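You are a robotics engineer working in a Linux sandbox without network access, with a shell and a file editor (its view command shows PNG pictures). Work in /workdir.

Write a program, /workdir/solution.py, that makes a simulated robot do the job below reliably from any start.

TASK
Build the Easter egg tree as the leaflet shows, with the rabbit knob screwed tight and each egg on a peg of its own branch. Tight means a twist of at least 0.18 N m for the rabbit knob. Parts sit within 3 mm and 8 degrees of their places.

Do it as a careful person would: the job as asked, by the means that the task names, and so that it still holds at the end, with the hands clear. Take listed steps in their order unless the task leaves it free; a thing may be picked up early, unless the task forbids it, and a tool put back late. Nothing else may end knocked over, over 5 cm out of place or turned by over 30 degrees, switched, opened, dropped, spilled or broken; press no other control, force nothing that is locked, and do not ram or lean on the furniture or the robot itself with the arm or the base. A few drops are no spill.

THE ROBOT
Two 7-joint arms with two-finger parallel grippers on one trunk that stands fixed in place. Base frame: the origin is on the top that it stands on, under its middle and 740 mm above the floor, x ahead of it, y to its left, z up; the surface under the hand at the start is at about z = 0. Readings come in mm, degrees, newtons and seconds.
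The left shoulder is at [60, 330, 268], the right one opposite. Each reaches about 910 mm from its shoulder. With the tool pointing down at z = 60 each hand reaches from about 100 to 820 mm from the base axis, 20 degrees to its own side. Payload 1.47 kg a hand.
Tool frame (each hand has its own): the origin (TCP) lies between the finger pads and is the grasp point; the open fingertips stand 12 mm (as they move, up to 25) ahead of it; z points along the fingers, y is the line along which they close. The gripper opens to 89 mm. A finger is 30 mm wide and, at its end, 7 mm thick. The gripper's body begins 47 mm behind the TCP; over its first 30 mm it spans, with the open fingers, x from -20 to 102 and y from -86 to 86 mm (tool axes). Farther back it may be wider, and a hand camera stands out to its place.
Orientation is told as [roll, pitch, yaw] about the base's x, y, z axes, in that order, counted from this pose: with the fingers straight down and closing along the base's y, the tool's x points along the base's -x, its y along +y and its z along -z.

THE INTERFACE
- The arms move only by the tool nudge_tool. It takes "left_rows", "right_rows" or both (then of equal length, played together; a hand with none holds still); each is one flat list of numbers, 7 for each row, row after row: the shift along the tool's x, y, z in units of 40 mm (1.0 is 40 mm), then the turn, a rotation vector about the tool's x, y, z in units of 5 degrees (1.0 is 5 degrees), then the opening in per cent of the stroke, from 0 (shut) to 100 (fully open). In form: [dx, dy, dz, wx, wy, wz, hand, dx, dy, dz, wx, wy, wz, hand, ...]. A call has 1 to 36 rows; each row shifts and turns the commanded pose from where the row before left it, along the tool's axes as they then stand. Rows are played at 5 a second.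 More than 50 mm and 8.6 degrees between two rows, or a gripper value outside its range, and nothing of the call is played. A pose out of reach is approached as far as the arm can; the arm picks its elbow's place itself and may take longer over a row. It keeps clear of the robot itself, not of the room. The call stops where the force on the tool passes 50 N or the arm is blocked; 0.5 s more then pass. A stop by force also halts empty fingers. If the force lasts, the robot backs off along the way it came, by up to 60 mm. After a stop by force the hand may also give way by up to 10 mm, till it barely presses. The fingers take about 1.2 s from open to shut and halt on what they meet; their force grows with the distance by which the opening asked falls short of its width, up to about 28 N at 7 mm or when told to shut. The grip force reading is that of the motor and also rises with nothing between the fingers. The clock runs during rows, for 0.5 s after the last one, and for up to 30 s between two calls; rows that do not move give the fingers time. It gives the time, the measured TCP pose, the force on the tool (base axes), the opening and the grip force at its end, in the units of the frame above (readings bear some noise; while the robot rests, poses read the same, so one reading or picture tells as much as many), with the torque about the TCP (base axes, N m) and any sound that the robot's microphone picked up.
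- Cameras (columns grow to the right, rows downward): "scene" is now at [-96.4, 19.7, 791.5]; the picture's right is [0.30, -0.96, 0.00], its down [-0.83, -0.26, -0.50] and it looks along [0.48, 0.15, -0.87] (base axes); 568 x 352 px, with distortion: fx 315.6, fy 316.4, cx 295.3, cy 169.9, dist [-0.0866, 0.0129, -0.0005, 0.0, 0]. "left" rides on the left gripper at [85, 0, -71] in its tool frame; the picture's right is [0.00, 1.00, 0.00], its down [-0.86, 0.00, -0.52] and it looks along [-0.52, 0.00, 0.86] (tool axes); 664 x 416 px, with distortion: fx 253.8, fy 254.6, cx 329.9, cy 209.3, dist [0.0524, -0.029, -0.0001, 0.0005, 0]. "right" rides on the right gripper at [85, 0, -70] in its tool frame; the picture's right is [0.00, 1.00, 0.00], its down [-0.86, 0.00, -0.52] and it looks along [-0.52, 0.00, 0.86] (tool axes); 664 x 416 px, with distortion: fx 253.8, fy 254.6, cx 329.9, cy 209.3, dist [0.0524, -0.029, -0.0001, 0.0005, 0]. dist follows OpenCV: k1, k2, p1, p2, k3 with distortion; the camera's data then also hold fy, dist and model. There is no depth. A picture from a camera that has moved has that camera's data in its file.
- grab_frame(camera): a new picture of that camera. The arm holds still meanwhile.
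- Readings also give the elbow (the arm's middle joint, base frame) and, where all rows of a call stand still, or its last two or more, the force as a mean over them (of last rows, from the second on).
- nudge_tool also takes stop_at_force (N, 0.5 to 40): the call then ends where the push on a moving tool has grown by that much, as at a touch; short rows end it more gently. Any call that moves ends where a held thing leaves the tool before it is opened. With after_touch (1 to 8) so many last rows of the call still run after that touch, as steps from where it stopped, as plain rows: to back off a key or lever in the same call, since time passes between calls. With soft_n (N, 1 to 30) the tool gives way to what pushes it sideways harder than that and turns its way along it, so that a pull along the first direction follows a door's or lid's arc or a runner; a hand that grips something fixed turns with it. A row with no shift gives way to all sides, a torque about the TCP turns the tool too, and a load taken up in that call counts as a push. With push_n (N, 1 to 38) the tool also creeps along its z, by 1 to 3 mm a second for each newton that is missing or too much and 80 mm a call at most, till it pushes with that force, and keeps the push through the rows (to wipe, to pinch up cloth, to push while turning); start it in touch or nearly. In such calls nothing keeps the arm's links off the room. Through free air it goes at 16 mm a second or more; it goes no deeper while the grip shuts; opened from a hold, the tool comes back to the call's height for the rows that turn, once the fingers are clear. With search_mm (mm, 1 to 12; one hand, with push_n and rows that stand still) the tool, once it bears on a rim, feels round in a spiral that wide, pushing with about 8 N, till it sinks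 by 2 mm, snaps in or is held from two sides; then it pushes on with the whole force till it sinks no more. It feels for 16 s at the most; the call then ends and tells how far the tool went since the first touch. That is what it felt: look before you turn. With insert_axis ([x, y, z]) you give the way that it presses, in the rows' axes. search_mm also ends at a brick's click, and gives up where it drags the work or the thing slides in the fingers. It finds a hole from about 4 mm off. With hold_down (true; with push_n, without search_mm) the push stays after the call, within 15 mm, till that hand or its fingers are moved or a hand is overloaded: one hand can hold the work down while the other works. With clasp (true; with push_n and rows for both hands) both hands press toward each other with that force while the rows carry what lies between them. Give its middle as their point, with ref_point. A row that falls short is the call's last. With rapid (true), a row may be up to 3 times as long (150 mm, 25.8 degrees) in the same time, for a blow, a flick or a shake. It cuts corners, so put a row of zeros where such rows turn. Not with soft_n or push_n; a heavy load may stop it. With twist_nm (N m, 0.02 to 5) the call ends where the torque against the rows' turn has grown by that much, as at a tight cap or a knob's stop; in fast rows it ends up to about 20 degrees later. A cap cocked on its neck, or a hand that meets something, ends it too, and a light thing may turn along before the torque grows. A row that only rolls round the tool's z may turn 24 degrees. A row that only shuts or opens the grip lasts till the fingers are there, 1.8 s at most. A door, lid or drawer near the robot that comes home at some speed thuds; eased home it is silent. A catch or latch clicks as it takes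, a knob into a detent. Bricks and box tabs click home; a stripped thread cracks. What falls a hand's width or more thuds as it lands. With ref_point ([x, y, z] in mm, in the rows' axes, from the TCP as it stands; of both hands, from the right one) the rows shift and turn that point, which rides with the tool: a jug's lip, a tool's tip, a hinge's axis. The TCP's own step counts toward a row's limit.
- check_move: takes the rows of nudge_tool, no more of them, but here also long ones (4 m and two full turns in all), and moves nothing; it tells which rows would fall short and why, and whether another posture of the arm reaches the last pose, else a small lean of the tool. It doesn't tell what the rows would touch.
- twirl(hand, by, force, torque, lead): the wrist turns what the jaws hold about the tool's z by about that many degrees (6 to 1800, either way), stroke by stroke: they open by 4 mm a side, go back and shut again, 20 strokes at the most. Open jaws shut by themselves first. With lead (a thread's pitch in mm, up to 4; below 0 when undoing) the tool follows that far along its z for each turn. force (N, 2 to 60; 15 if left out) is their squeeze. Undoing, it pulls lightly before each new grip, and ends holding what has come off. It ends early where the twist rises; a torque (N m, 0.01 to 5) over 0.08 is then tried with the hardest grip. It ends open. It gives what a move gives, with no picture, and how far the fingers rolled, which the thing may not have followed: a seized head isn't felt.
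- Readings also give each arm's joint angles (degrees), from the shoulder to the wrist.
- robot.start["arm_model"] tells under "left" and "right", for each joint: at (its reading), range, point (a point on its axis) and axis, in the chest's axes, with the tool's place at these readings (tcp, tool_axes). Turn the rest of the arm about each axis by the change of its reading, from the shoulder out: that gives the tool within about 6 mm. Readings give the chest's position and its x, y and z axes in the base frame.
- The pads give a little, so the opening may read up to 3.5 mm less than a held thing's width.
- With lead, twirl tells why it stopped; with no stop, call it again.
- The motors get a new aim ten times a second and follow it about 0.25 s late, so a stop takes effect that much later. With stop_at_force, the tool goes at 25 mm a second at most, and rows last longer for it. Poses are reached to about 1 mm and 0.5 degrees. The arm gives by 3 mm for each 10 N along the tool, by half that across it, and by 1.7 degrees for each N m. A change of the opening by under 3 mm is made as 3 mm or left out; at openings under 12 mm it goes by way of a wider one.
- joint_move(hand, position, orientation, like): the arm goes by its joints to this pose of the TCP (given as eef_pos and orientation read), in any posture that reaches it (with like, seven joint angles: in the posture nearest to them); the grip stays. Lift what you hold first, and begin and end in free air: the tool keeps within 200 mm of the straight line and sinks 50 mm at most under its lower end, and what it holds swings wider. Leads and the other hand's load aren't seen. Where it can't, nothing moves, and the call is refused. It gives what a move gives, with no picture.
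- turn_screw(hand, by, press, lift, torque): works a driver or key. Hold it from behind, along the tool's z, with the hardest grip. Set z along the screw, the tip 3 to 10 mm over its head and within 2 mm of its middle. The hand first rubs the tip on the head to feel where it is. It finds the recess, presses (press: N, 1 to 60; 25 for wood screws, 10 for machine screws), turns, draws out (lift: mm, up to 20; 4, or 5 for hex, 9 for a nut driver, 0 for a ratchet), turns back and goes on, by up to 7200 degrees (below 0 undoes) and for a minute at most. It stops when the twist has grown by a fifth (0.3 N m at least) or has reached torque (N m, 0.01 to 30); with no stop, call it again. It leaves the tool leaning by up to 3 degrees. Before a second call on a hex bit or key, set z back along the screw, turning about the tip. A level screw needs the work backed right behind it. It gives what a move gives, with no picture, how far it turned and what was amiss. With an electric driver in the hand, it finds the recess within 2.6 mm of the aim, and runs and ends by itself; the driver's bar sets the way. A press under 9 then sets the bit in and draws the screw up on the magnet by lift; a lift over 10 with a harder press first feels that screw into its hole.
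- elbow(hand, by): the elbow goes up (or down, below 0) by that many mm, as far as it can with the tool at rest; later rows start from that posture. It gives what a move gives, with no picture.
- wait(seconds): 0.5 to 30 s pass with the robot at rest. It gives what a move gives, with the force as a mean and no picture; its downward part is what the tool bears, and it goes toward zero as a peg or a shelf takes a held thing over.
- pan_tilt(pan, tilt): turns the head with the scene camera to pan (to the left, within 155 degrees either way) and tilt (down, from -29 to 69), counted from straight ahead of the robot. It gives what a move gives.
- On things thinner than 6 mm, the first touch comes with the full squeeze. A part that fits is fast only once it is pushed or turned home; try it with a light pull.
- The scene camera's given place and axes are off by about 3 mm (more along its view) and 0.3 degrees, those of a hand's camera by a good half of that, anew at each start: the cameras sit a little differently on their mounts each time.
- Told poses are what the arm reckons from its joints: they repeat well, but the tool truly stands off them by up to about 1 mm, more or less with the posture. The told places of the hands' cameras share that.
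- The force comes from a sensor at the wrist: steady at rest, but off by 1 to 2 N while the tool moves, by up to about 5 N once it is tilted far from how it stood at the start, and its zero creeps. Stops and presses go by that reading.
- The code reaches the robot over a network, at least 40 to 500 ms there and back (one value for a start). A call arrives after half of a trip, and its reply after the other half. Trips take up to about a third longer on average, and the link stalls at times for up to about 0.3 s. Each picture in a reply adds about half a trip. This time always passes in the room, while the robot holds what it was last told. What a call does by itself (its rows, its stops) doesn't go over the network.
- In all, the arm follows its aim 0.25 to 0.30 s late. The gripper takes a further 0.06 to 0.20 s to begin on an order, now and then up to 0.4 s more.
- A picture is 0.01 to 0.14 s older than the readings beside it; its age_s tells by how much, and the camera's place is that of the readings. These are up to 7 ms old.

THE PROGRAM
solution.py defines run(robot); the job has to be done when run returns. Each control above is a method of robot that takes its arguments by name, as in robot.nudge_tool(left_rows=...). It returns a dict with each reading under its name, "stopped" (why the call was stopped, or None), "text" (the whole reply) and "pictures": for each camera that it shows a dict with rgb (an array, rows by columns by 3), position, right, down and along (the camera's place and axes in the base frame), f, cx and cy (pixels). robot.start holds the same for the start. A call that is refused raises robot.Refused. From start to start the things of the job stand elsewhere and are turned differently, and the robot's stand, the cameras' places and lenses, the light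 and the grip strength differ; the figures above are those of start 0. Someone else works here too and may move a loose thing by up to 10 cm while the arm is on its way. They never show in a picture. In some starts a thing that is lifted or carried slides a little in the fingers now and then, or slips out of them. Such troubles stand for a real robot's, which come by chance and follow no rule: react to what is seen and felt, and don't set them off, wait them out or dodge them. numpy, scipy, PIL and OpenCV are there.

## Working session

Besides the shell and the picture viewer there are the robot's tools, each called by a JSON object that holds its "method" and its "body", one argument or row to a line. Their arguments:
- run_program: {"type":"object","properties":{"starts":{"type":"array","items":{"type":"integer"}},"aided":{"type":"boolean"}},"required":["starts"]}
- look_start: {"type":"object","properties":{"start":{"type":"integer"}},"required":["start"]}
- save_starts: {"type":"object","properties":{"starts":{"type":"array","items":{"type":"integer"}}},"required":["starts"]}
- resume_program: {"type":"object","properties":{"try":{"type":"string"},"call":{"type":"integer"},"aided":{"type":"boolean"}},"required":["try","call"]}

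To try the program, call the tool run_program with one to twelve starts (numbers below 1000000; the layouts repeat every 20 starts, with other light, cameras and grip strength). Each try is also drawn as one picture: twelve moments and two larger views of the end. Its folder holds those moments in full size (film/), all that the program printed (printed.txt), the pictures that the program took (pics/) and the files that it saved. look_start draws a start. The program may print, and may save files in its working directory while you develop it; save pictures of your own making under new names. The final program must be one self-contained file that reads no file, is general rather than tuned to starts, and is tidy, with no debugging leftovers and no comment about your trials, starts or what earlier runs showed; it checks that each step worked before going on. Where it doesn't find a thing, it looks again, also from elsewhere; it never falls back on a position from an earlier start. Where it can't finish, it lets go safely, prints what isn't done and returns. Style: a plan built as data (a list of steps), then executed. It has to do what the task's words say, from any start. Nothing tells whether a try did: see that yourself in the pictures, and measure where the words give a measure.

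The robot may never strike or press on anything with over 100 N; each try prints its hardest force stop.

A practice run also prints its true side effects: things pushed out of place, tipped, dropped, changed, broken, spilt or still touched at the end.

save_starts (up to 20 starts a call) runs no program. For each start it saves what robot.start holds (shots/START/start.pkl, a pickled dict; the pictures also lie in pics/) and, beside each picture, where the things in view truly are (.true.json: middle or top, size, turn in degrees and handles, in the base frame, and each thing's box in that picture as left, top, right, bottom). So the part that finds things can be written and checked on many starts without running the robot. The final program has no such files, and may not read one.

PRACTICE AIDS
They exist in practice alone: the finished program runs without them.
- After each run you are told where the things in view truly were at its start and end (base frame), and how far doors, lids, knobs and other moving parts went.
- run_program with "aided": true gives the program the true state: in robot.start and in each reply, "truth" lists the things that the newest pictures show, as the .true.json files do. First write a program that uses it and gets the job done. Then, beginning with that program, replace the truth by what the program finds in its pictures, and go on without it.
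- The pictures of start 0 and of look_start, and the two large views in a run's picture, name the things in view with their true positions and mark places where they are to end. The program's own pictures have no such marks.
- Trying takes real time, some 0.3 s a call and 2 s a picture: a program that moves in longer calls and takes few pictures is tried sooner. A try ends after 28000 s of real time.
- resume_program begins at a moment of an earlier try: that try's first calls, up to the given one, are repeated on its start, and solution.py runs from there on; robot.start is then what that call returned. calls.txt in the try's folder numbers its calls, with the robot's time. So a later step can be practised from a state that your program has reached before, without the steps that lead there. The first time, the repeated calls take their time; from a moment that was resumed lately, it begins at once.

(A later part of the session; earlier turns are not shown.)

```bash
cd /workdir/dev; cat p7_robot.py p90_cell.py
```

```text
# ---------------------------------------------------------------- driving an arm

FINGER_ROOM = 15.0
EMPTY_GRIP = 18.0
# The flange of an arm and the plugs behind it, counted from the table under the shoulder.
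BASE_BOXES = [box((-72, -72, 0), (72, 72, 25)), box((-120, -35, 0), (0, 35, 75))]


class Trouble(Exception):
    """Something went wrong that calls for a new look and another attempt."""


def nearest_on(path, T):
    """The pose on a path that lies nearest to T."""
    poses = [pose(a[:3, 3] + share * (b[:3, 3] - a[:3, 3]), turn(share * turn_between(a, b)) @ a[:3, :3])
             for a, b in itertools.pairwise(path) for share in np.linspace(0, 1, 9)]
    return min(poses, key=lambda P: separation(P, T))


class Hand:
    """One arm with its gripper and camera.

    `tool` is the measured pose and `aim` the commanded one; `load` is the held part, posed in the tool's frame.
    """

    def __init__(self, robot, side):
        start = robot.start
        self.robot, self.side = robot, side
        self.chain = Chain(start["arm_model"][side], pose(start["chest position"], np.array(start["chest axes"]).T))
        self.read(start)
        self.aim, self.grip, self.load = self.tool, FULL_OPENING, None
        self.mount = calibrate(View(start["pictures"][side]), self.tool, self.opening)

    def read(self, reply):
        value = {name: reply[f"{self.side}_{name}"]
                 for name in ("eef_pos", "orientation", "joint angles", "gripper_width", "force")}
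        axes = Rotation.from_euler("xyz", value["orientation"], degrees=True).as_matrix() @ DOWN
        self.tool = pose(value["eef_pos"], axes)
        self.joints, self.opening = np.array(value["joint angles"]), value["gripper_width"]
        self.force = np.array(value["force"])

    def call(self, name, **arguments):
        try:
            reply = getattr(self.robot, name)(**arguments)
        except self.robot.Refused as refusal:
            raise Trouble(f"{name} was refused: {refusal}") from None
        self.read(reply)
        return reply

    def rows(self, path):
        rows = []
        for a, b in itertools.pairwise([self.aim, *path]):
            step = inverse(a) @ b
            rows.append([*step[:3, 3] / 40, *turn_between(np.eye(4), step) / 5, 100 * self.grip / FULL_OPENING])
        return np.array(rows)

    def play(self, path, **options):
        """Plays a path; gives the reason if it was stopped."""
        for k in range(0, len(path), 36):
            part = path[k:k + 36]
            reply = self.call("nudge_tool", **{self.side + "_rows": self.rows(part).ravel().tolist()}, **options)
            if reply["stopped"]:
                self.aim = nearest_on([self.aim, *part], self.tool)
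                return reply["stopped"]
            self.aim = part[-1]
        return None

    def travel(self, path):
        """Plays a path through free air and comes to rest at its end."""
        stopped = self.play([*path, path[-1]])
        self.check_load()
        if stopped or separation(self.tool, path[-1]) > 6:
            self.aim = self.tool
            raise Trouble(f"the {self.side} hand did not arrive: {stopped or 'out of reach'}")

    def go(self, *waypoints, stride=36.0):
        self.travel(self.chain.path([self.aim, *waypoints], stride))

    def lift(self, height):
        self.go(shifted(self.aim, height * Z), stride=20)

    def feel(self, legs, force):
        """Moves gently along (pose, stride) legs, making up for the arm's lag; tells whether it touched something."""
        path = [self.aim]
        for goal, stride in legs:
            trimmed = pose(goal[:3, 3] + (self.aim[:3, 3] - self.tool[:3, 3]) * (1, 1, 0),
                           turn(turn_between(self.tool, self.aim)) @ goal[:3, :3])
            path += self.chain.path([path[-1], trimmed], stride)
        stopped = self.play(path[1:], stop_at_force=force)
        self.check_load()
        return stopped is not None

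    def swing(self, goal, posture):
        """Takes the empty hand by its joints to a pose high above everything."""
        orientation = Rotation.from_matrix(goal[:3, :3] @ DOWN).as_euler("xyz", degrees=True)
        self.call("joint_move", hand=self.side, position=goal[:3, 3].tolist(), orientation=orientation.tolist(),
                  like=posture.tolist())
        self.aim = self.tool
        if separation(self.tool, goal) > 10:
            raise Trouble(f"the {self.side} arm did not swing round")

        self.grip = opening
        self.play([self.aim, self.aim])

    def twirl(self, degrees, torque):
        """One stroke of the wrist on a screw with a pitch of 1 mm; tells whether the twist rose to the torque."""
        reply = self.call("twirl", hand=self.side, by=degrees, force=20, torque=torque, lead=1.0)
        self.aim = self.tool
        return "rose to the torque" in reply["text"]

    def twist(self, degrees, torque, push):
        """Turns what lies between the fingers slowly, pressing down on it; tells whether the twist rose to the torque."""
        opening = self.grip
        self.set_grip(0)
        stopped = self.play([self.aim @ spun(max(turned, 0)) for turned in range(-4, degrees, 4)],
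                            push_n=push, twist_nm=torque)
        self.aim = self.tool
        self.set_grip(opening)
        return "torque" in (stopped or "")

    def check_load(self):
        if self.load and self.opening < EMPTY_GRIP:
            part = self.let_go()
            raise Trouble(f"the {part.kind} slipped out of the {self.side} hand")

    def let_go(self):
        """Opens the fingers a little, and gives the part where it was held."""
        part, self.load = Thing(self.load.kind, self.tool @ self.load.pose, 300), None
        self.set_grip(part.shape.width + FINGER_ROOM)
        return part

    def holding_at(self, target):
        """The nearest tool pose that puts the load at the target."""
        part = self.tool @ self.load.pose
        axis = np.cross(part[:3, 2], target[:3, 2])
        axes = turn(unit(axis) * angle(part[:3, 2], target[:3, 2])) @ part[:3, :3]
        if self.load.shape.spins is not ALL_ROUND:
            axes = min((target[:3, :3], (target @ spun(180))[:3, :3]), key=lambda R: angle(R[:, 0], part[:3, 0]))
        return pose(target[:3, 3], axes) @ inverse(self.load.pose)

    def boxes(self):
        return [*hand_boxes(self.opening), *(self.load.boxes if self.load else ())]

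    def screens(self, own_camera):
        """Boxes round the arm, where they may hide things from a camera."""
        links = np.r_[self.chain.column_balls()[1::2], self.chain.resting_balls(self.joints)[:-2]] - (0, 0, 0, 17)
        hand = [*finger_boxes(self.opening, 1.0), *BODY_BOXES, *([] if own_camera else CAMERA_BOXES)]
        base = moved_boxes(pose(self.chain.shoulder * (1, 1, 0)), BASE_BOXES)
        return [*base, *(box(b[:3] - 0.8 * b[3], b[:3] + 0.8 * b[3]) for b in links), *moved_boxes(self.tool, hand)]


# ---------------------------------------------------------------- looking at parts and carrying them

# Where the hands' cameras look from, as (distance, azimuth, roll) about the shoulder, outward counted positive.
VIEWPOINTS = ((330, 0, 0), (330, -45, 0), (330, 40, 0), (280, -70, 60), (500, 0, 150), (540, -25, 0), (480, 35, 90),
              (560, -40, -70))


def slides(load):
    """Poses to which a held part may have slid between the fingers, the nearest first."""
    steps = itertools.product((0, 3.5, -3.5, 7, -7, 11, -11), (0, 4, -4, 8, 12), (0, 3, -3, 7, -7, 12, -12))
    for x, z, tilt in sorted(steps, key=np.linalg.norm):
        yield pose((x, 0, z), turn((0, tilt, 0))) @ load.pose


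class Workplace:
    """The two hands, what they know of the table, and the handling of single parts."""

    def __init__(self, robot):
        self.robot = robot
        self.hands = [Hand(robot, side) for side in ("left", "right")]
        self.tones = {}
        self.table = self.planner = self.move = None

    def view(self, picture, hand=None):
        view = View(picture)
        if hand:
            view.camera = hand.tool @ hand.mount
        view.screens = [*MAST_BOXES, *(b for h in self.hands for b in h.screens(own_camera=h is hand))]
        if hand not in self.tones:
            self.tones[hand] = table_tone(view)
        view.table_tone = self.tones[hand]
        return view

    def look(self, hand=None):
        """A new view from a hand's camera, or from the head's."""
        camera = hand.side if hand else "scene"
        return self.view(self.robot.grab_frame(camera=camera)["pictures"][camera], hand)

    def find_table(self):
        """Finds the leaflet, which tells where the table is, and the parts that show without moving an arm."""
        pictures = self.robot.start["pictures"]
        views = [self.view(pictures["scene"]), *(self.view(pictures[hand.side], hand) for hand in self.hands)]
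        for pan in (0, 25, -25, 0):
            leaflet = find_leaflet(views)
            if leaflet is not None:
                self.table = Table(leaflet)
                self.planner = Planner(self.table, self.hands)
                for view in views:
                    self.table.observe(view)
                return
            self.robot.pan_tilt(pan=pan, tilt=45)
            views.append(self.look())
        raise Trouble("the leaflet is not in sight")

    def overview(self):
        """The head's view with both arms out of the way."""
        self.planner.aside = PARKINGS[0]
        for hand in self.hands:
            self.park(hand)
        self.robot.pan_tilt(pan=0, tilt=62)
        return self.look()

    def viewpoints(self, variation):
        """The views of the hands' cameras from one place after another."""
        for (distance, azimuth, roll), hand in itertools.product(VIEWPOINTS, self.hands):
            outward = np.sign(hand.chain.shoulder[1])
            spot = hand.chain.from_polar(distance, outward * (azimuth + variation), SAFE_HEIGHT, outward * roll, 0)
            self.swing_to(hand, spot, hand.chain.plain([spot])[0][0])
            yield self.look(hand)

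    def refined(self, thing, view, point, sigma, spins):
        """The pose of a level part of the tree, measured most exactly at one point of it; None if it is not there."""
        boxes = [*self.table.boxes(but=thing), *(b for h in self.hands if h.load for b in moved_boxes(h.tool, h.load.boxes))]
        found = best_fit(fit(view, thing.pose @ spun(spin), thing.shape, sigma, boxes, reach)
                         for spin in spins for reach in (2.5, 10, 20))
        if found is None:
            return None
        level = spun(heading(found.pose[:3, 0]), thing.pose[:3, 3])
        return shifted(level, (apply(found.pose, point) - apply(level, point)) * (1, 1, 0))

    def measure_tree(self, view):
        found = self.refined(self.table.foot, view, (0, 0, POST_TOP), (5, 5, 0.7, 0.2, 0.2, 4), (0, 8, -8, 16, -16))
        if found is None:
            raise Trouble("the foot is not where it was seen")
        self.table.move_tree(Thing("foot", found))

    def measure_place(self, place, view):
        """Measures the tree, and the branch that a place is on, which has some play on the post."""
        self.measure_tree(view)
        if place.on:
            branch, peg = self.table.carrier(place), (place.end * peg_reach(place.on), 0, PEG_TOP)
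            found = self.refined(branch, view, peg, (1.5, 1.5, 0.7, 0.5, 0.5, 2), (0, 2, -2, 4, -4))
            if found is not None:
                branch.pose = found

    def measure_load(self, hand, view):
        """Finds out how the part sits between the fingers; tells whether it could."""
        own, boxes = view.seen_from(hand.tool), moved_boxes(inverse(hand.tool), self.table.boxes())
        fits = (fit(own, T, hand.load.shape, (3, 0.5, 1.5, 0.5, 1.5, 0.5), boxes) for T in slides(hand.load))
        found = best_fit((f._replace(support=f.support - 0.012 * separation(f.pose, hand.load.pose)) for f in fits), 0.42)
        if found:
            hand.load.pose = found.pose
        return found is not None

    def drive(self, hand, goal):
        """Takes a hand and its load to a pose by a clear way."""
        path = self.planner.way(hand, goal)
        if path is None:
            raise Trouble(f"there is no clear way for the {hand.side} hand")
        hand.travel(path)

    def withdraw(self, hand):
        """Draws a hand straight up till it is clear of the parts, or as far as it gets."""
        with contextlib.suppress(Trouble):
            for _ in range(8):
                if self.planner.parts().gaps(rising(hand.tool, 30), hand.boxes()).min() > 15:
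                    return
                hand.lift(30)

    def rise(self, hand):
        """Takes a hand up to where it can swing round freely, by the first way that it can keep to."""
        ways = self.planner.ways_up(hand)
        while hand.tool[2, 3] < SAFE_HEIGHT - 55:
            path = next(ways, None)
            if path is None:
                raise Trouble(f"the {hand.side} hand cannot get up")
            with contextlib.suppress(Trouble):
                hand.travel(path)

    def park(self, hand):
        park, posture = parking(hand.chain, self.planner.aside)
        if np.abs(hand.joints - posture).max() > 5:
            self.rise(hand)
            hand.swing(park, posture)

    def swing_to(self, hand, gate, posture):
        for other in self.hands:
            if other is not hand:
                self.park(other)
        self.rise(hand)
        hand.swing(gate, posture)

    def approach(self, move):
        """Brings the open hand over the part of a move; gives its height above the grasp."""
        self.move, self.planner.aside, rise = move, move.aside, pick_rise(move.thing, move.pick)
        self.swing_to(move.hand, move.gate, move.posture)
        move.hand.grip = FULL_OPENING
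        self.drive(move.hand, shifted(move.pick, rise * Z))
        return rise

    def close_in(self, hand, part, tool, rise):
        """Lowers the fingers to both sides of a part."""
        hand.grip = part.shape.width + FINGER_ROOM
        if self.planner.obstacles(but=part).gaps(rising(tool, rise), hand_boxes(hand.grip)).min() < 1:
            raise Trouble(f"there is no room to take the {part.kind}")
        hand.go(shifted(tool, rise * Z), shifted(tool, (rise - 20) * Z), stride=12)
        if hand.feel([(tool, 5), (tool, 5)], 5):
            raise Trouble(f"the hand touched something beside the {part.kind}")

    def pick(self, move):
        """Goes to the part, looks at it closely and lifts it."""
        hand, thing = move.hand, move.thing
        rise = self.approach(move)
        shown = self.table.observe(self.look(hand), thing.middle, 220)
        part = next((t for t in shown if t.kind == thing.kind and np.linalg.norm(t.middle - thing.middle) < 18), None)
        if part is None:
            self.table.forget(thing)
            raise Trouble(f"the {thing.kind} is not where it was seen")
        tool = min((part.pose @ spun(spin) @ move.grasp for spin in part.shape.spins),
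                   key=lambda T: np.linalg.norm(turn_between(T, move.pick)))
        if np.linalg.norm(turn_between(tool, move.pick)) > 20:
            raise Trouble(f"the {thing.kind} lies otherwise than it seemed")
        self.close_in(hand, part, tool, rise)
        hand.set_grip(0)
        if abs(hand.opening - part.shape.width + 1.5) > 4.5:
            hand.set_grip(part.shape.width + FINGER_ROOM)
            raise Trouble(f"the fingers did not close on the {thing.kind}")
        self.table.loose.remove(part)
        hand.load = Thing(part.kind, inverse(hand.tool) @ tool @ inverse(move.grasp))
        hand.load.pose[1, 3] = 0
        hand.lift(rise)

    def set_down(self, hand, place):
        """Sets the load down on the table, with the tool near a pose."""
        target = place @ hand.load.pose
        self.drive(hand, shifted(place, SET_DOWN_RISE * Z))
        known = self.measure_load(hand, self.look(hand))
        seat = hand.holding_at(target)
        hand.go(shifted(seat, (20 if known else 45) * Z), stride=15)
        hand.feel([(shifted(seat, 5 * Z), 4 if known else 2), (shifted(seat, -2 * Z), 1.2)], 2.5)
        part = hand.let_go()
        part.pose = target
        self.table.loose.append(part)
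        hand.lift(SET_DOWN_RISE + 15)

    def shift(self, move):
        self.pick(move)
        self.set_down(move.hand, move.place)

    def shift_foot(self, move):
        """Takes the foot by its post and sets it down a little way off."""
        hand, foot, rise = move.hand, move.thing, self.approach(move)
        self.measure_tree(self.look(hand))
        tool, place = (min((T @ spun(spin) @ move.grasp for spin in foot.shape.spins), key=lambda P: separation(P, move.pick))
                       for T in (foot.pose, move.place @ inverse(move.grasp)))
        self.close_in(hand, foot, tool, rise)
        hand.set_grip(0)
        try:
            hand.go(shifted(tool, 8 * Z), shifted(place, 8 * Z), stride=4)
            hand.feel([(shifted(place, -2 * Z), 1.2)], 5)
        finally:
            self.table.move_tree(Thing("foot", spun(heading(hand.tool[:3, 1]) - 90, hand.tool[:3, 3] * (1, 1, 0))))
            hand.set_grip(foot.shape.width + FINGER_ROOM)
        hand.lift(rise)
        self.measure_tree(self.look(hand))

    def set_aside(self, hand):
        place = self.planner.way_down(hand)
        if place is None:
            raise Trouble(f"there is no place to set the {hand.load.kind} down")
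        self.set_down(hand, place)

    def lower(self, hand):
        """Takes the load straight down till it touches something, and lets go."""
        hand.feel([(shifted(hand.aim, -hand.aim[2, 3] * Z), 2.5)], 3)
        self.table.loose.append(hand.let_go())

    def fetch(self, kind, target, rise):
        """Gets a part into a hand and `rise` above a target pose, first moving it on the table if need be."""
        for _ in range(4):
            parts = [thing for thing in self.table.loose if thing.kind == kind]
            if not parts:
                raise Trouble(f"no {kind} is in sight")
            moves = [self.planner.best_move(t, fitting_grasps(kind), [target], rise) for t in parts if t.upright]
            move = min(filter(None, moves), key=lambda m: m.cost, default=None)
            if move:
                self.pick(move)
                self.drive(move.hand, shifted(move.place, rise * Z))
                return move.hand
            shifts = itertools.chain((self.planner.shift_move(t, target, rise) for t in parts),
                                     map(self.planner.shift_move, [*self.table.neighbours(parts), *parts]))
            move = next(filter(None, shifts), None)
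            if move is None:
                break
            self.shift(move)
        raise Trouble(f"no hand can take the {kind} to its place")
```

```bash
cd /workdir/dev; cat p8_plan.py; cat t_half.py t_rel.py; cat debug.py; cat build.sh lg.sh res.sh
```

```text
# ---------------------------------------------------------------- choosing grasps and ways

Grasp = namedtuple("Grasp", "pose cost")
Approach = namedtuple("Approach", "cost tool roll")
Move = namedtuple("Move", "cost hand thing grasp pick place rise aside gate posture", defaults=(None, None))

SAFE_HEIGHT = 360.0
SET_DOWN_RISE, HOVER = 60.0, 22.0
ROOMY, CRAMPED = 24.0, 7.0
HANDY = (290.0, 540.0)
SWIVELS = (0, 40, -40)
PARKINGS = (60, 135, 100)
SIDE_STEPS = [np.zeros(3), *(apply(spun(direction), (far, 0, far / 3)) for far in (30, 80) for direction in range(0, 360, 45))]
TREE_ROOM, SITE_ROOM = 200.0, 80.0
# Where the hand is while it sets an egg on one of the outermost pegs, in the foot's frame.
OVER_PEGS = np.array([(115, 0, 136), (-115, 0, 136), (0, 94, 184), (0, -94, 184)])


def grasp(shape, height, bite, lean=0.0, offset=0.0, cost=0.0):
    """A grasp in the part's frame, with the fingertips `bite` past a point at that height and offset."""
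    return Grasp(tool_pose((offset, 0, height), 0, lean) @ pose((0, 0, bite - fingertip(shape.width))), cost)


def fitting_grasps(kind):
    """The grasps by which a part can be put on the tree, the best first."""
    shape = SHAPES[kind]
    if shape.family == "branch":
        offsets = [x for x in (0, 20, 42, 58, 76, 88) if x < BRANCH_LENGTHS[kind] / 2 - 18]
        return [grasp(shape, 7, 4.5, offset=x, cost=x / 30) for x in offsets]
    if shape.family == "bead":
        return [grasp(shape, 18, 9), grasp(shape, 21, 8, 41, cost=2)]
    if shape.family == "egg":
        return [grasp(shape, 20, 8, lean, cost=abs(lean) / 8) for lean in (0, 10, -12, 20, -25, 30, 38, -38)]
    return [grasp(shape, 13, 8)]


def handling_grasps(thing, stand_up):
    """The grasps by which a part can be moved on the table, or stood up if it lies on its side."""
    shape = thing.shape
    if shape.family == "branch":
        offsets = [x for x in (0, 25, -25, 50, -50, 80, -80) if abs(x) < BRANCH_LENGTHS[thing.kind] / 2 - 18]
        return [grasp(shape, 7 + abs(lean) / 6, 4.5 - abs(lean) / 15, lean, x, abs(x) / 30 + abs(lean) / 8)
                for x in offsets for lean in (0, -25, 25, -40, 40)]
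    if thing.upright:
        return [grasp(shape, max(shape.middle, 17), 6, lean, cost=abs(lean) / 10) for lean in (0, -15, 15, -30, 30, -45, -58)]
    if stand_up:
        return [grasp(shape, max(shape.middle, 18), 3, lean, cost=cost)
                for lean, cost in ((-55, 0), (-60, 0.5), (35, 1), (-65, 1.5), (30, 2))]
    return [grasp(shape, shape.middle + along, 6, lean, cost=abs(abs(lean) - 90) / 10 + abs(along) / 4)
            for lean in (90, -90, 70, -70, 110, -110, 45, -135) for along in ((0,) if shape.family == "egg" else (0, 12, -9))]


def crowding(gaps):
    """The cost of the gaps between the hand's boxes and other things."""
    return np.inf if gaps.min() < 2 else float((np.maximum(14 - gaps, 0) ** 2).sum() / 60)


def rising(T, rise, stride=14):
    return [shifted(T, Z * h) for h in np.linspace(0, rise, 2 + int(rise / stride))]


def column(T, step):
    """Poses that lead a step aside from T, and then straight up above everything."""
    return [shifted(T, step / 2), *rising(shifted(T, step), max(SAFE_HEIGHT - 30 - T[2, 3], 0), 22)]


def pick_rise(thing, tool):
    """How far above its grasp the hand waits, so that the fingertips are well over the part."""
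    top = (thing.balls[:, 2] + thing.balls[:, 3]).max()
    return max(top, 36) + 36 - apply(tool, (0, 0, fingertip(thing.shape.width)))[2]


def varied(moves):
    """The moves in their order, leaving out those whose pick or place has come up twice already."""
    uses = Counter()
    for move in moves:
        ends = [id(move.pick), id(move.place)]
        if max(uses[end] for end in ends) < 2:
            uses.update(ends)
            yield move


def blind_spots(tool, middle, rise, boxes):
    """How many of two spots are hidden from a waiting hand's camera: one at a part's place, one `rise` above it."""
    eye = apply(tool, CAMERA_PLACE) + rise * Z
    toward = unit((eye - middle) * (1, 1, 0))
    return crosses(middle + np.array([12 * toward - 6 * Z, 20 * toward + (rise - 6) * Z]), eye, boxes).sum()


@functools.cache
def parking(chain, aside):
    """The pose and the posture in which an arm waits, turned outward by that angle."""
    park = chain.from_polar(430, aside * np.sign(chain.shoulder[1]), SAFE_HEIGHT + 30, 0, 0)
    return park, chain.plain([park])[0][0]


class Planner:
    """Finds out which hand can take a part where, and by which way.

    The idle arm waits turned `aside`; `failed` moves count against their like.
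    """

    def __init__(self, table, hands):
        self.table, self.hands = table, hands
        self.aside, self.failed = PARKINGS[0], []

    def obstacles(self, hand=None, but=None):
        """All that is in the way of a hand; with no hand given, only what stands still."""
        balls = [thing.balls for thing in self.table.things(but)] + [h.chain.column_balls() for h in self.hands]
        if hand:
            other = next(h for h in self.hands if h is not hand)
            park, posture = parking(other.chain, self.aside)
            balls += [other.chain.resting_balls(posture), moved_balls(park, HAND_BALLS)]
        return Obstacles(balls, [*self.table.fixtures, *MAST_BOXES, box((-200, -45, 390), (-10, 45, 850))])

    def parts(self):
        """The obstacles that the robot does not keep clear of by itself."""
        return Obstacles([thing.balls for thing in self.table.things()], self.table.fixtures)

    def doubt(self, hand, tool):
        return sum(3 for move in self.failed for T in (move.pick, move.place) if move.hand is hand
                   and np.linalg.norm(T[:3, 3] - tool[:3, 3]) < 15 and np.linalg.norm(turn_between(T, tool)) < 25)

    def approaches(self, thing, poses, hold, rise=None):
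        """For each hand, the tool poses by which it can come straight down on a part at one of these poses."""
        shape, still, screens = thing.shape, self.obstacles(but=thing), self.table.boxes(but=thing)
        boxes, tools, waiting, costs = hand_boxes(shape.width + FINGER_ROOM), [], [], []
        for T, spin in itertools.product(poses, shape.spins):
            tool, middle = T @ spun(spin) @ hold, apply(T, (0, 0, shape.middle))
            if abs(tool[2, 1]) < 0.1 and tool[2, 2] < -0.35:
                height = rise or pick_rise(thing, tool)
                cost = crowding(still.gaps(rising(tool, height), boxes))
                if cost < np.inf:
                    tools.append(tool)
                    waiting.append(shifted(tool, height * Z))
                    costs.append(cost + 3 * blind_spots(tool, middle, height, screens)
                                 + np.linalg.norm(middle - thing.middle) / 400)
        result = {hand: [] for hand in self.hands}
        for hand in self.hands if tools else ():
            strain = self.strain(hand, [*tools, *waiting], self.obstacles(hand, thing)).reshape(2, -1).max(0)
            result[hand] = sorted((Approach(costs[k] + strain[k] + self.doubt(hand, tools[k]), tools[k],
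                                            hand.chain.polar(tools[k])[3])
                                   for k in np.flatnonzero(strain < np.inf)), key=lambda a: a.cost)
        return result

    @staticmethod
    def strain(hand, tools, obstacles):
        """For each tool pose, the cost of the arm's coming near its stops or near other things."""
        least = np.full(len(tools), np.inf)
        for swivel in SWIVELS:
            todo = np.flatnonzero(least > 3)
            if todo.size:
                postures, reached = hand.chain.plain(np.array(tools)[todo], swivel)
                slack, gap = hand.chain.slack(postures), obstacles.arm_gap(hand.chain, postures)
                cost = (np.maximum(25 - slack, 0) + np.maximum(25 - gap, 0)) / 8 + np.abs(postures[:, 6]) / 400
                cost[~reached | (slack < 0) | (gap < 0)] = np.inf
                least[todo] = np.minimum(least[todo], cost + abs(swivel) / 30)
        return least

    @staticmethod
    def way_out(T, boxes, obstacles):
        """The pose beside T from which the hand has the most room to go straight up, that room, and if it will do."""
        enough = min(ROOMY, obstacles.gaps([T], boxes).min())
        best, most = T, -np.inf
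        for step in SIDE_STEPS:
            room = min(enough, obstacles.gaps(column(T, step), boxes).min())
            if room > most + 2:
                best, most = shifted(T, step), room
                if most > enough - 2:
                    break
        return best, most, most > np.clip(enough - 2, 1, CRAMPED)

    def paths(self, hand, start, goal, boxes, obstacles, choosy=False):
        """Clear paths between two poses: the lowest, the lowest at a handy distance from the shoulder, a high one."""
        chain = hand.chain
        ends, rooms, will_do = zip(*(self.way_out(T, boxes, obstacles) for T in (start, goal)))
        if choosy and not all(will_do):
            return
        levels = range(int(min(start[2, 3], goal[2, 3])), 420, 45)
        for span, heights in (((0, 1000), levels), (HANDY, levels), (HANDY, [SAFE_HEIGHT])):
            for level in heights:
                over = [chain.from_polar(np.clip(distance, *span), azimuth, max(height, level), roll, lean)
                        for distance, azimuth, height, roll, lean in map(chain.polar, ends)]
                waypoints = [start, ends[0], *over, ends[1], goal]
                if obstacles.gaps(chain.path(waypoints, 18), boxes).min() >= min(rooms) - 4:
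                    yield chain.path(waypoints, 36 if min(rooms) > 15 else 24)
                    break

    @staticmethod
    def route(hand, joints, paths, obstacles):
        """The first of the paths that the arm can follow with its links clear, and its last posture; or None."""
        for path in paths:
            postures = hand.chain.follow(joints, path)
            if postures is not None and obstacles.arm_gap(hand.chain, postures).min() > 0:
                return path, postures[-1]
        return None

    def way(self, hand, goal):
        """A path on which a hand can take its load from where it is to a pose, or None."""
        around = self.obstacles(hand)
        found = self.route(hand, hand.joints, self.paths(hand, hand.aim, goal, hand.boxes(), around), around)
        return found and found[0]

    def gate(self, hand, T):
        """A roomy pose high over T, or more toward the front, from which the hand comes down to it."""
        distance, azimuth, _, roll, _ = hand.chain.polar(T)
        around, boxes = self.obstacles(hand), hand_boxes(FULL_OPENING)
        for share in (1, 0.9, 0.8, 0.7, 0.6):
            gate = hand.chain.from_polar(np.clip(distance, *HANDY), share * azimuth, SAFE_HEIGHT, roll, 0)
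            if around.gaps([gate], boxes).min() > 25:
                break
        return gate

    def ways_up(self, hand):
        """Paths that take a hand up, each from where it then is: the planned way, else a step aside and straight up."""
        if path := self.way(hand, self.gate(hand, hand.tool)):
            yield path
        around, boxes = self.obstacles(hand), hand.boxes()
        for step in sorted(SIDE_STEPS, key=lambda s: -around.gaps(column(hand.aim, s), boxes).min() // 5):
            if not step.any() or self.parts().gaps(column(hand.aim, step), boxes).min() > 2:
                yield hand.chain.path([hand.aim, *column(hand.aim, step)], 22)

    def rehearse(self, move):
        """Goes through a whole move in thought; gives it with the posture to begin in, or None."""
        hand, chain, shape = move.hand, move.hand.chain, move.thing.shape
        around = self.obstacles(hand, move.thing)
        over_pick = shifted(move.pick, Z * pick_rise(move.thing, move.pick))
        over_place = shifted(move.place, Z * move.rise)
        loaded = [*hand_boxes(shape.width), *moved_boxes(inverse(move.grasp), shape.boxes)]
        gate = self.gate(hand, over_pick)
        legs = [self.paths(hand, gate, over_pick, hand_boxes(shape.width + FINGER_ROOM), self.obstacles(hand), True),
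                [chain.path([over_pick, move.pick, over_pick])],
                self.paths(hand, over_pick, over_place, loaded, around, True),
                [chain.path([over_place, move.place, over_place])]]
        for swivel, *attempt in zip(SWIVELS, *(itertools.tee(leg, len(SWIVELS)) for leg in legs)):
            (posture,), (reached,) = chain.plain([gate], swivel)
            way = reached and (None, posture)
            for paths in attempt:
                way = way and self.route(hand, way[1], paths, around)
            if way:
                return move._replace(gate=gate, posture=posture)
        return None

    def best_move(self, thing, grasps, targets, rise):
        """The easiest move that takes a part to one of the target poses, coming down on it from `rise` above."""
        best, before = None, self.aside
        spots = np.array([T[:2, 3] for T in (thing.pose, *targets[:1])])
        by_a_shoulder = cdist(spots, [hand.chain.shoulder[:2] for hand in self.hands]).min() < 270
        for self.aside in PARKINGS if by_a_shoulder else PARKINGS[:1]:
            best = self.better_move(best, thing, grasps, targets, rise)
        self.aside = before
        return best

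    def better_move(self, best, thing, grasps, targets, rise):
        """A move that is easier than the best so far, or else that one."""
        for hold in sorted(grasps, key=lambda g: g.cost):
            if best and best.cost < hold.cost + np.linalg.norm(best.place[:3, 3] - thing.middle) / 400 + 1.5:
                break
            picks = self.approaches(thing, [thing.pose], hold.pose)
            places = self.approaches(thing, targets if any(picks.values()) else [], hold.pose, rise)
            for hand in sorted(self.hands, key=lambda h: sum(a.cost for a in picks[h][:1] + places[h][:1])):
                moves = [Move(hold.cost + a.cost + b.cost + abs(a.roll - b.roll) / 200, hand, thing, hold.pose,
                              a.tool, b.tool, rise, self.aside) for a in picks[hand] for b in places[hand]]
                moves = sorted((m for m in moves if not best or m.cost < best.cost - 0.3), key=lambda m: m.cost)
                best = next(filter(None, map(self.rehearse, itertools.islice(varied(moves), 8))), best)
        return best

    def free_spots(self, thing):
        """Roomy places on the table, the handiest first."""
        grid = np.array([(x, y, 0.0) for x in range(130, 520, 25) for y in range(-560, 561, 25)])
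        around = self.obstacles(but=thing)
        room = np.minimum((cdist(grid[:, :2], around.balls[:, :2]) - around.balls[:, 3]).min(1),
                          np.minimum(box_gaps(grid + 20 * Z, around.boxes).min(0), self.table.inset(grid) - 40))
        room[np.linalg.norm(grid - self.table.foot.pose[:3, 3], axis=1) < TREE_ROOM] = 0
        reach = np.array([np.linalg.norm(grid[:, :2] - hand.chain.shoulder[:2], axis=1) for hand in self.hands])
< truncated lines 276-302 >
...      return place.tool
        return None

    def shift_move(self, thing, target=None, rise=None, depth=2):
        """A move on the table that stands a part up if it can; with a target, one after which the part can get there."""
        for stand_up in (True,) if thing.upright else (True, False)[:depth]:
            poses = self.resting_poses(thing, stand_up)
            for _ in range(4):
                move = self.best_move(thing, handling_grasps(thing, stand_up), poses, SET_DOWN_RISE)
                if move is None:
                    break
                if target is None or self.leads_on(move, target, rise):
                    return move
                poses = [T for T in poses if flat_distance(T, move.place @ inverse(move.grasp)) > 5]
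        return None

    def leads_on(self, move, target, rise):
        thing, before = move.thing, move.thing.pose
        thing.pose = move.place @ inverse(move.grasp)
        onward = (self.best_move(thing, fitting_grasps(thing.kind), [target], rise) if thing.upright
                  else self.shift_move(thing, target, rise, 1))
        thing.pose = before
        return onward is not None

    def hemmed_in(self, thing, place):
        """Whether a part lies so near the tree that it cannot be taken from there to its place with ease."""
        if np.linalg.norm((thing.middle - self.table.foot.middle)[:2]) > TREE_ROOM - 20:
            return False
        move = thing.upright and self.best_move(thing, fitting_grasps(thing.kind), [self.table.target(place)],
                                                tip_height(place) + HOVER)
        return not move or move.cost > 9

    def in_the_way(self, places):
        """The loose parts that will be hemmed in by the tree when their turn comes."""
        later = copy.copy(self.table)
        later.built = dict(later.built)
        for k, place in enumerate(places):
            later.loose = [thing for thing in later.loose if any(thing.kind == p.kind for p in places[k:])]
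            yield from (thing for thing in later.loose
                        if thing.kind == place.kind and Planner(later, self.hands).hemmed_in(thing, place))
            later.add(place)

    def site_room(self, T):
        """The room for the hand over the outermost pegs, were the foot at this pose."""
        spots, columns = apply(T, OVER_PEGS), np.concatenate([hand.chain.column_balls() for hand in self.hands])
        return min((cdist(spots, columns[:, :3]) - columns[:, 3]).min(),
                   box_gaps(spots, [*self.table.fixtures, *MAST_BOXES]).min())

    def foot_move(self):
        """A short move that takes the foot away from a cramped site; None if there is no need or no way."""
        foot = self.table.foot
        if self.site_room(foot.pose) > SITE_ROOM:
            return None
        around = self.obstacles(but=foot)
        steps = itertools.product((0, 12, -12, 24, -24), (20, 42), range(0, 360, 30))
        ways = ([shifted(foot.pose @ spun(share * degrees), apply(spun(direction), (share * far, 0, 12)))
                 for share in (0.5, 1)] for degrees, far, direction in steps)
        sites = [shifted(way[-1], -12 * Z) for way in ways if around.gaps(way, foot.shape.boxes).min() > 8]
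        site = max([foot.pose, *sites], key=self.site_room)
        return self.best_move(foot, [grasp(foot.shape, POST_TOP - 16, 10)], [site], HOVER)


from t_det2 import *
import lib
np.set_printoptions(suppress=True,precision=2)
E0=list(lib.FINGER_EDGES)
def mounts(ids,dc,shift):
    lib.FINGER_EDGES[:]=[(np.add(a,shift),np.add(b,shift)) for a,b in E0];out={}
    for i in ids:
        st=pickle.load(open(f'../shots/{i}/start.pkl','rb'))
        for s in ('left','right'):
            v=View(st['pictures'][s]);v.centre=v.centre+dc;T=toolpose(st,s);m=calibrate(v,T,88.8);m0=inverse(T)@v.camera
            out[i,s]=(m,np.r_[m[:3,3]-m0[:3,3],turn_between(m0,m)])
    return out
if __name__=='__main__':
  ids=[*range(20),22,25,26,27,29,30]
  for dc,shift in ((0,(0,0,0)),(-.5,(0,0,0)),(-.5,(-.2,0,-.1))):
    d=np.array([x[1] for x in mounts(ids,dc,shift).values()]);print(dc,shift,d.mean(0),d.std(0))
"""relative error of load and target along/across the tool, from the logs"""
import re,glob,sys,numpy as np
from collections import defaultdict
np.set_printoptions(suppress=True,precision=2)
A=defaultdict(list);B=defaultdict(list)
v=lambda s:np.array(s.split(),float)
for f in sorted(glob.glob(f'/workdir/runs/{sys.argv[1]}*/log.txt')):
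    R=None
    for l in open(f):
        m=re.match(r'  #(\d+) t=\S+ (\w+) ([lr]) .*?o=(\[.*?\])',l)
        if m: yaw=np.radians(eval(m.group(4))[2]+180);side=m.group(3)
        m=re.match(r' PICK #\d+ t=\d+ (.*?) \[.*lean=(\S+)',l)
        if m: fam=m.group(1).split()[-1];lean=abs(float(m.group(2)))>15;R=None
        m=re.match(r' R #(\d+) .* err \[(.*?)\]',l)
        if m: R=(m.group(1),v(m.group(2)))
        m=re.match(r' L #(\d+) .*moved \[(.*?)\] err \[(.*?)\]',l)
        if m and R and R[0]==m.group(1):
            c,s=np.cos(yaw),np.sin(yaw);r=np.array([c*R[1][0]+s*R[1][1],-s*R[1][0]+c*R[1][1]]);e=v(m.group(3))
            row=np.r_[e[:2]-r,e,r,v(m.group(2))[[0,2,4]]];A[fam,lean].append(row);B[f.split('/')[-2][-2:],side].append(row)
for D in (A,B):
    for k,x in sorted(D.items()): x=np.array(x);print(k,len(x),'rel',x[:,:2].mean(0),x[:,:2].std(0),'load',x[:,2:5].mean(0),'target',x[:,5:7].mean(0),'moved',x[:,7:].mean(0))


# ================= DEBUG LAYER (development only)
import time, pickle
from PIL import Image
np.set_printoptions(suppress=True, precision=2, linewidth=200)
DBG = {"n": 0, "last": None, "truth": [], "t": 0, "fit": None}
def _show(T): return np.r_[T[:3, 3], Rotation.from_matrix(T[:3, :3]).as_euler("xyz", degrees=True)]
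class _Spy:
    def __init__(s, robot): s._r = robot; s.start = robot.start; s.Refused = robot.Refused
    def __getattr__(s, name):
        def f(**kw):
            DBG["n"] += 1
            try: r = getattr(s._r, name)(**kw)
            except s._r.Refused as e:
                print("  #%d %s REFUSED %s" % (DBG["n"], name, e)); raise
            DBG["t"] = r.get("t", DBG["t"])
            if name == "grab_frame": DBG["pic"] = DBG["n"]; DBG["truth"] = r.get("truth") or []; print("  #%d picture %s" % (DBG["n"], kw["camera"])); return r
            if name == "check_move": print("  #%d check" % DBG["n"], r["text"][:200]); return r
            side = kw.get("hand") or ("left" if "left_rows" in kw else "right")
            n = len(kw.get(side + "_rows", [])) // 7
            extra = [l for l in r["text"].split("\n") if not l.startswith(("left_", "right_", "chest", "head", "t:", "left joints allow", "right joints allow")) and l.strip()]
            extra = " | ".join(extra).replace("the force on the tool changed by as much as was asked; the commanded pose now lies on the row's line, as far along as the tool got", "TOUCH")
            print("  #%d t=%.0f %s %s n=%d %s p=%s o=%s F=%s M=%s w=%s q=%s %s" % (DBG["n"], r["t"], name[:5], side[0], n, {k: v for k, v in kw.items() if k not in ("hand", "position", "orientation", "like") and "rows" not in k} or "",
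                  r[side + "_eef_pos"], r[side + "_orientation"], r[side + "_force"], r[side + "_moment"], r[side + "_gripper_width"], [round(x) for x in r[side + "_joint angles"]], extra[:400]))
            if extra and "TOUCH" not in extra: print("* #%d %s" % (DBG["n"], extra[:260]))
            return r
        return f
def _wrap(cls, name, before=None, after=None):
    f = getattr(cls, name)
    def g(*a, **k):
        if before: before(*a, **k)
        r = f(*a, **k)
        if after: after(r, *a, **k)
        return r
    setattr(cls, name, g)
def _overlay(view, items, tag):
    S = 2
    im = cv2.resize((255 * (view.rgb / 255) ** .8).astype(np.uint8), None, fx=S, fy=S, interpolation=cv2.INTER_CUBIC)
    for T, shape, boxes in items:
        for p in shape.pieces:
            if not p.sharp: continue
            pts, n, sh = visible_outline(view, T, p, [*boxes, *([] if shape.spins is ALL_ROUND else [(m, h - .8) for m, h in moved_boxes(T, shape.boxes)])])
            for (u, v) in view.project(pts): cv2.circle(im, (int(((u + .5) * S - .5) * 16), int(((v + .5) * S - .5) * 16)), 10, (255, 0, 0), -1, cv2.LINE_AA, 4)
    Image.fromarray(im).rotate(180 if view.focal[0] < 290 else 0).save("d%03d_%s.jpg" % (DBG.get("pic", 0), tag), quality=85)
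def _near(kind, p):
    c = [t for t in DBG["truth"] if kind.split()[0] + " " in t["name"] + " " and kind.split()[-1] in t["name"]]
    return min(c, key=lambda t: np.linalg.norm(t["centre"] - p)) if c else None
def _fitnote(): return "none" if DBG["fit"] is None else "s=%.2f n=%d k=%d" % (DBG["fit"].support, DBG["fit"].count, DBG["k"])
_best_fit = best_fit
def best_fit(fits, *a):
    DBG["k"] = 0
    def counted():
        for f in fits: DBG["k"] += 1; yield f
    DBG["fit"] = _best_fit(counted(), *a); return DBG["fit"]
def _before_load(b, hand, view): DBG["load0"] = hand.load.pose.copy()
def _after_load(r, b, hand, view):
    tool = hand.tool; T = tool @ hand.load.pose
    c = apply(T, (0, 0, hand.load.shape.height / 2)); t = _near(hand.load.kind, c)
    d = np.r_[hand.load.pose[:3, 3] - DBG["load0"][:3, 3], turn_between(DBG["load0"], hand.load.pose)]
    print(" L #%d load" % DBG["n"], _fitnote(), "moved", d.round(1), "err", None if t is None else ((c - t["centre"]) @ spun(facing_of(tool))[:3, :3]).round(1), None if t is None else "tilt %s vs %.1f" % (t["tilt"], angle(T[:3, 2], Z)))
    _overlay(view, [(T, hand.load.shape, b.table.boxes())], "load")
def _after_refine(r, b, thing, view, *a, **k):
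    t = _near(thing.kind, thing.middle)
    print(" R #%d" % DBG["n"], thing.kind, _fitnote(), *([] if r is None else ["moved", (r[:2, 3] - thing.pose[:2, 3]).round(1), round(wrapped(heading(r[:3, 0]) - heading(thing.pose[:3, 0])), 1)]),
          *([] if r is None or t is None else ["err", (r[:2, 3] - t["centre"][:2]).round(1), round((heading(r[:3, 0]) - t["yaw"] + 90) % 180 - 90, 1)]))
    _overlay(view, [(DBG["fit"].pose if DBG["fit"] else thing.pose, thing.shape, b.table.boxes(but=thing) + [x for h in b.hands if h.load for x in moved_boxes(h.tool, h.load.boxes)])], thing.kind.split()[0])
def _after_in_place(r, b, place, view):
    print(" C #%d" % DBG["n"], place.kind, _fitnote(), "colour %.2f contrast %.2f share %.2f dz %.1f" % (r.colour, r.contrast, r.share, r.thing.pose[2, 3] - b.table.target(place)[2, 3]))
    if view.focal[0] < 290: _overlay(view, [(r.thing.pose, r.thing.shape, b.table.boxes(but=b.table.built.get(place)))], "in")
def _after_observe(r, tb, view, *a):
    print("   seen", "; ".join("%s %.1f %.1f%s" % (t.kind, *t.middle[:2], "" if t.upright else " lying") for t in r))
def _before_approach(b, m):
    print(" PICK #%d t=%.0f" % (DBG["n"], DBG["t"]), m.thing.kind, m.thing.middle.round(), f"{m.hand.side} c={m.cost:.1f} off={m.grasp[0,3]:.0f} lean={lean_of(m.grasp):.0f} roll={m.hand.chain.polar(m.pick)[3]:.0f}>{m.hand.chain.polar(m.place)[3]:.0f} J3={m.posture[2]:.0f} aside={m.aside} to", m.place[:3, 3].round())
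def _dumps(tb): return dict(foot=tb.foot and (tb.foot.pose.copy(), tb.foot.distance), built=[(tuple(p), t.pose.copy()) for p, t in tb.built.items()], loose=[(t.kind, t.pose.copy(), t.distance) for t in tb.loose], ghosts=[(t.kind, t.pose.copy(), t.distance) for t in tb.ghosts])
def _after_look(v, b, hand=None):
    if b.table: pickle.dump(dict(camera=v.camera, tool=hand.tool if hand else None, screens=v.screens, tone=v.table_tone, side=hand.side if hand else "scene", load=(hand.load.kind, hand.load.pose) if hand and hand.load else None,
                     leaflet=b.table.leaflet, things=[(t.kind, t.pose, t in b.table.loose) for t in b.table.things()], table=_dumps(b.table), truth=DBG["truth"]), open("v%03d.pkl" % DBG["pic"], "wb"))
def _before_slide(b, hand, seat, *a): DBG["seat"] = seat; DBG["stops"] = []
def _after_slide(r, b, hand, seat, *a): print(" D #%d" % DBG["n"], r, *DBG["stops"]); DBG["seat"] = None
def _before_feel(h, *a): DBG["f0"] = h.force
def _after_feel(r, h, *a):
    if DBG.get("seat") is not None:
        R = spun(facing_of(h.tool))[:3, :3]; DBG["stops"].append("%s%s" % (((h.tool - DBG["seat"])[:3, 3] @ R).round(1), ((h.force - DBG["f0"]) @ R).round(1) if r else "free"))
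def _after_play(r, h, *a, **k): print("      lag", h.tool[:3, 3] - h.aim[:3, 3], turn_between(h.aim, h.tool))
_wrap(Workplace, "measure_load", _before_load, _after_load)
_wrap(Workplace, "refined", None, _after_refine)
_wrap(Builder, "in_place", None, _after_in_place)
_wrap(Builder, "slide_down", _before_slide, _after_slide)
_wrap(Hand, "feel", _before_feel, _after_feel)
_wrap(Table, "observe", None, _after_observe)
_wrap(Workplace, "approach", _before_approach)
_wrap(Hand, "play", None, _after_play)
_wrap(Workplace, "look", None, _after_look)
class _P(pickle.Pickler):
    def persistent_id(s, o): return "robot" if isinstance(o, _Spy) else None
def _saver(name):
    def save(b, *a):
        with open("state%03d.pkl" % DBG["n"], "wb") as f: _P(f).dump((b, name))
        print(" STATE", DBG["n"], name)
    return save
for _name in ("site_foot", "make_room", "thread", "peg", "screw_on", "inspect", "recover"): _wrap(Builder, _name, _saver(_name))
def _resume(robot, folder, n):
    class U(pickle.Unpickler):
        def persistent_load(s, k): return robot
        def find_class(s, m, name): return globals()[name] if name in ("Builder", "Hand", "Chain", "Table", "Planner", "Thing", "Shape", "Piece", "View", "Move", "Step", "Place", "Grasp", "Obstacles") else super().find_class(m, name)
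    b, name = U(open(f"/workdir/runs/{folder}/state{n:03d}.pkl", "rb")).load(); DBG["n"] = n
    for t in [*b.table.things(), *(h.load for h in b.hands if h.load)]: t.shape = SHAPES[t.kind]
    b.plan = PLAN; b.__dict__.setdefault("wound", 0)
    for h in b.hands:
        if "correction" in h.__dict__: h.mount = h.mount @ h.__dict__.pop("correction")
    if name == "recover": b.recover(next(s for s in b.plan if s not in b.done))
    return b
_run = run
def run(robot):
    import contextlib, io, sys, types
    sys.modules.setdefault(__name__, types.ModuleType(__name__)).__dict__.update(globals())
    t0 = time.process_time()
    with open("log.txt", "w", buffering=1) as f:
        try:
            with contextlib.redirect_stdout(f): _run(_Spy(robot))
        finally:
            lines = open("log.txt").read().split("\n")
            print("\n".join(l[:200] for l in lines if l and not l.startswith((" ", "Done", "* "))))
            print(sum(l.startswith("Done") for l in lines), "steps done; t=%.0f cpu=%.0f" % (DBG["t"], time.process_time() - t0))
cd /workdir/dev; cat p[0-9]*.py > lib.py
if [ "$1" = final ]; then cp lib.py ../solution.py; elif [ "$1" = debug ]; then cat lib.py debug.py $2 > ../solution.py; fi
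grep -v "^  \|STATE" /workdir/runs/$1*/log.txt | cut -c1-${2:-230}
cd /workdir/dev; (echo "FROM = ('$1', $2)"; cat r.py $3) > _r.py; sh build.sh debug _r.py
```

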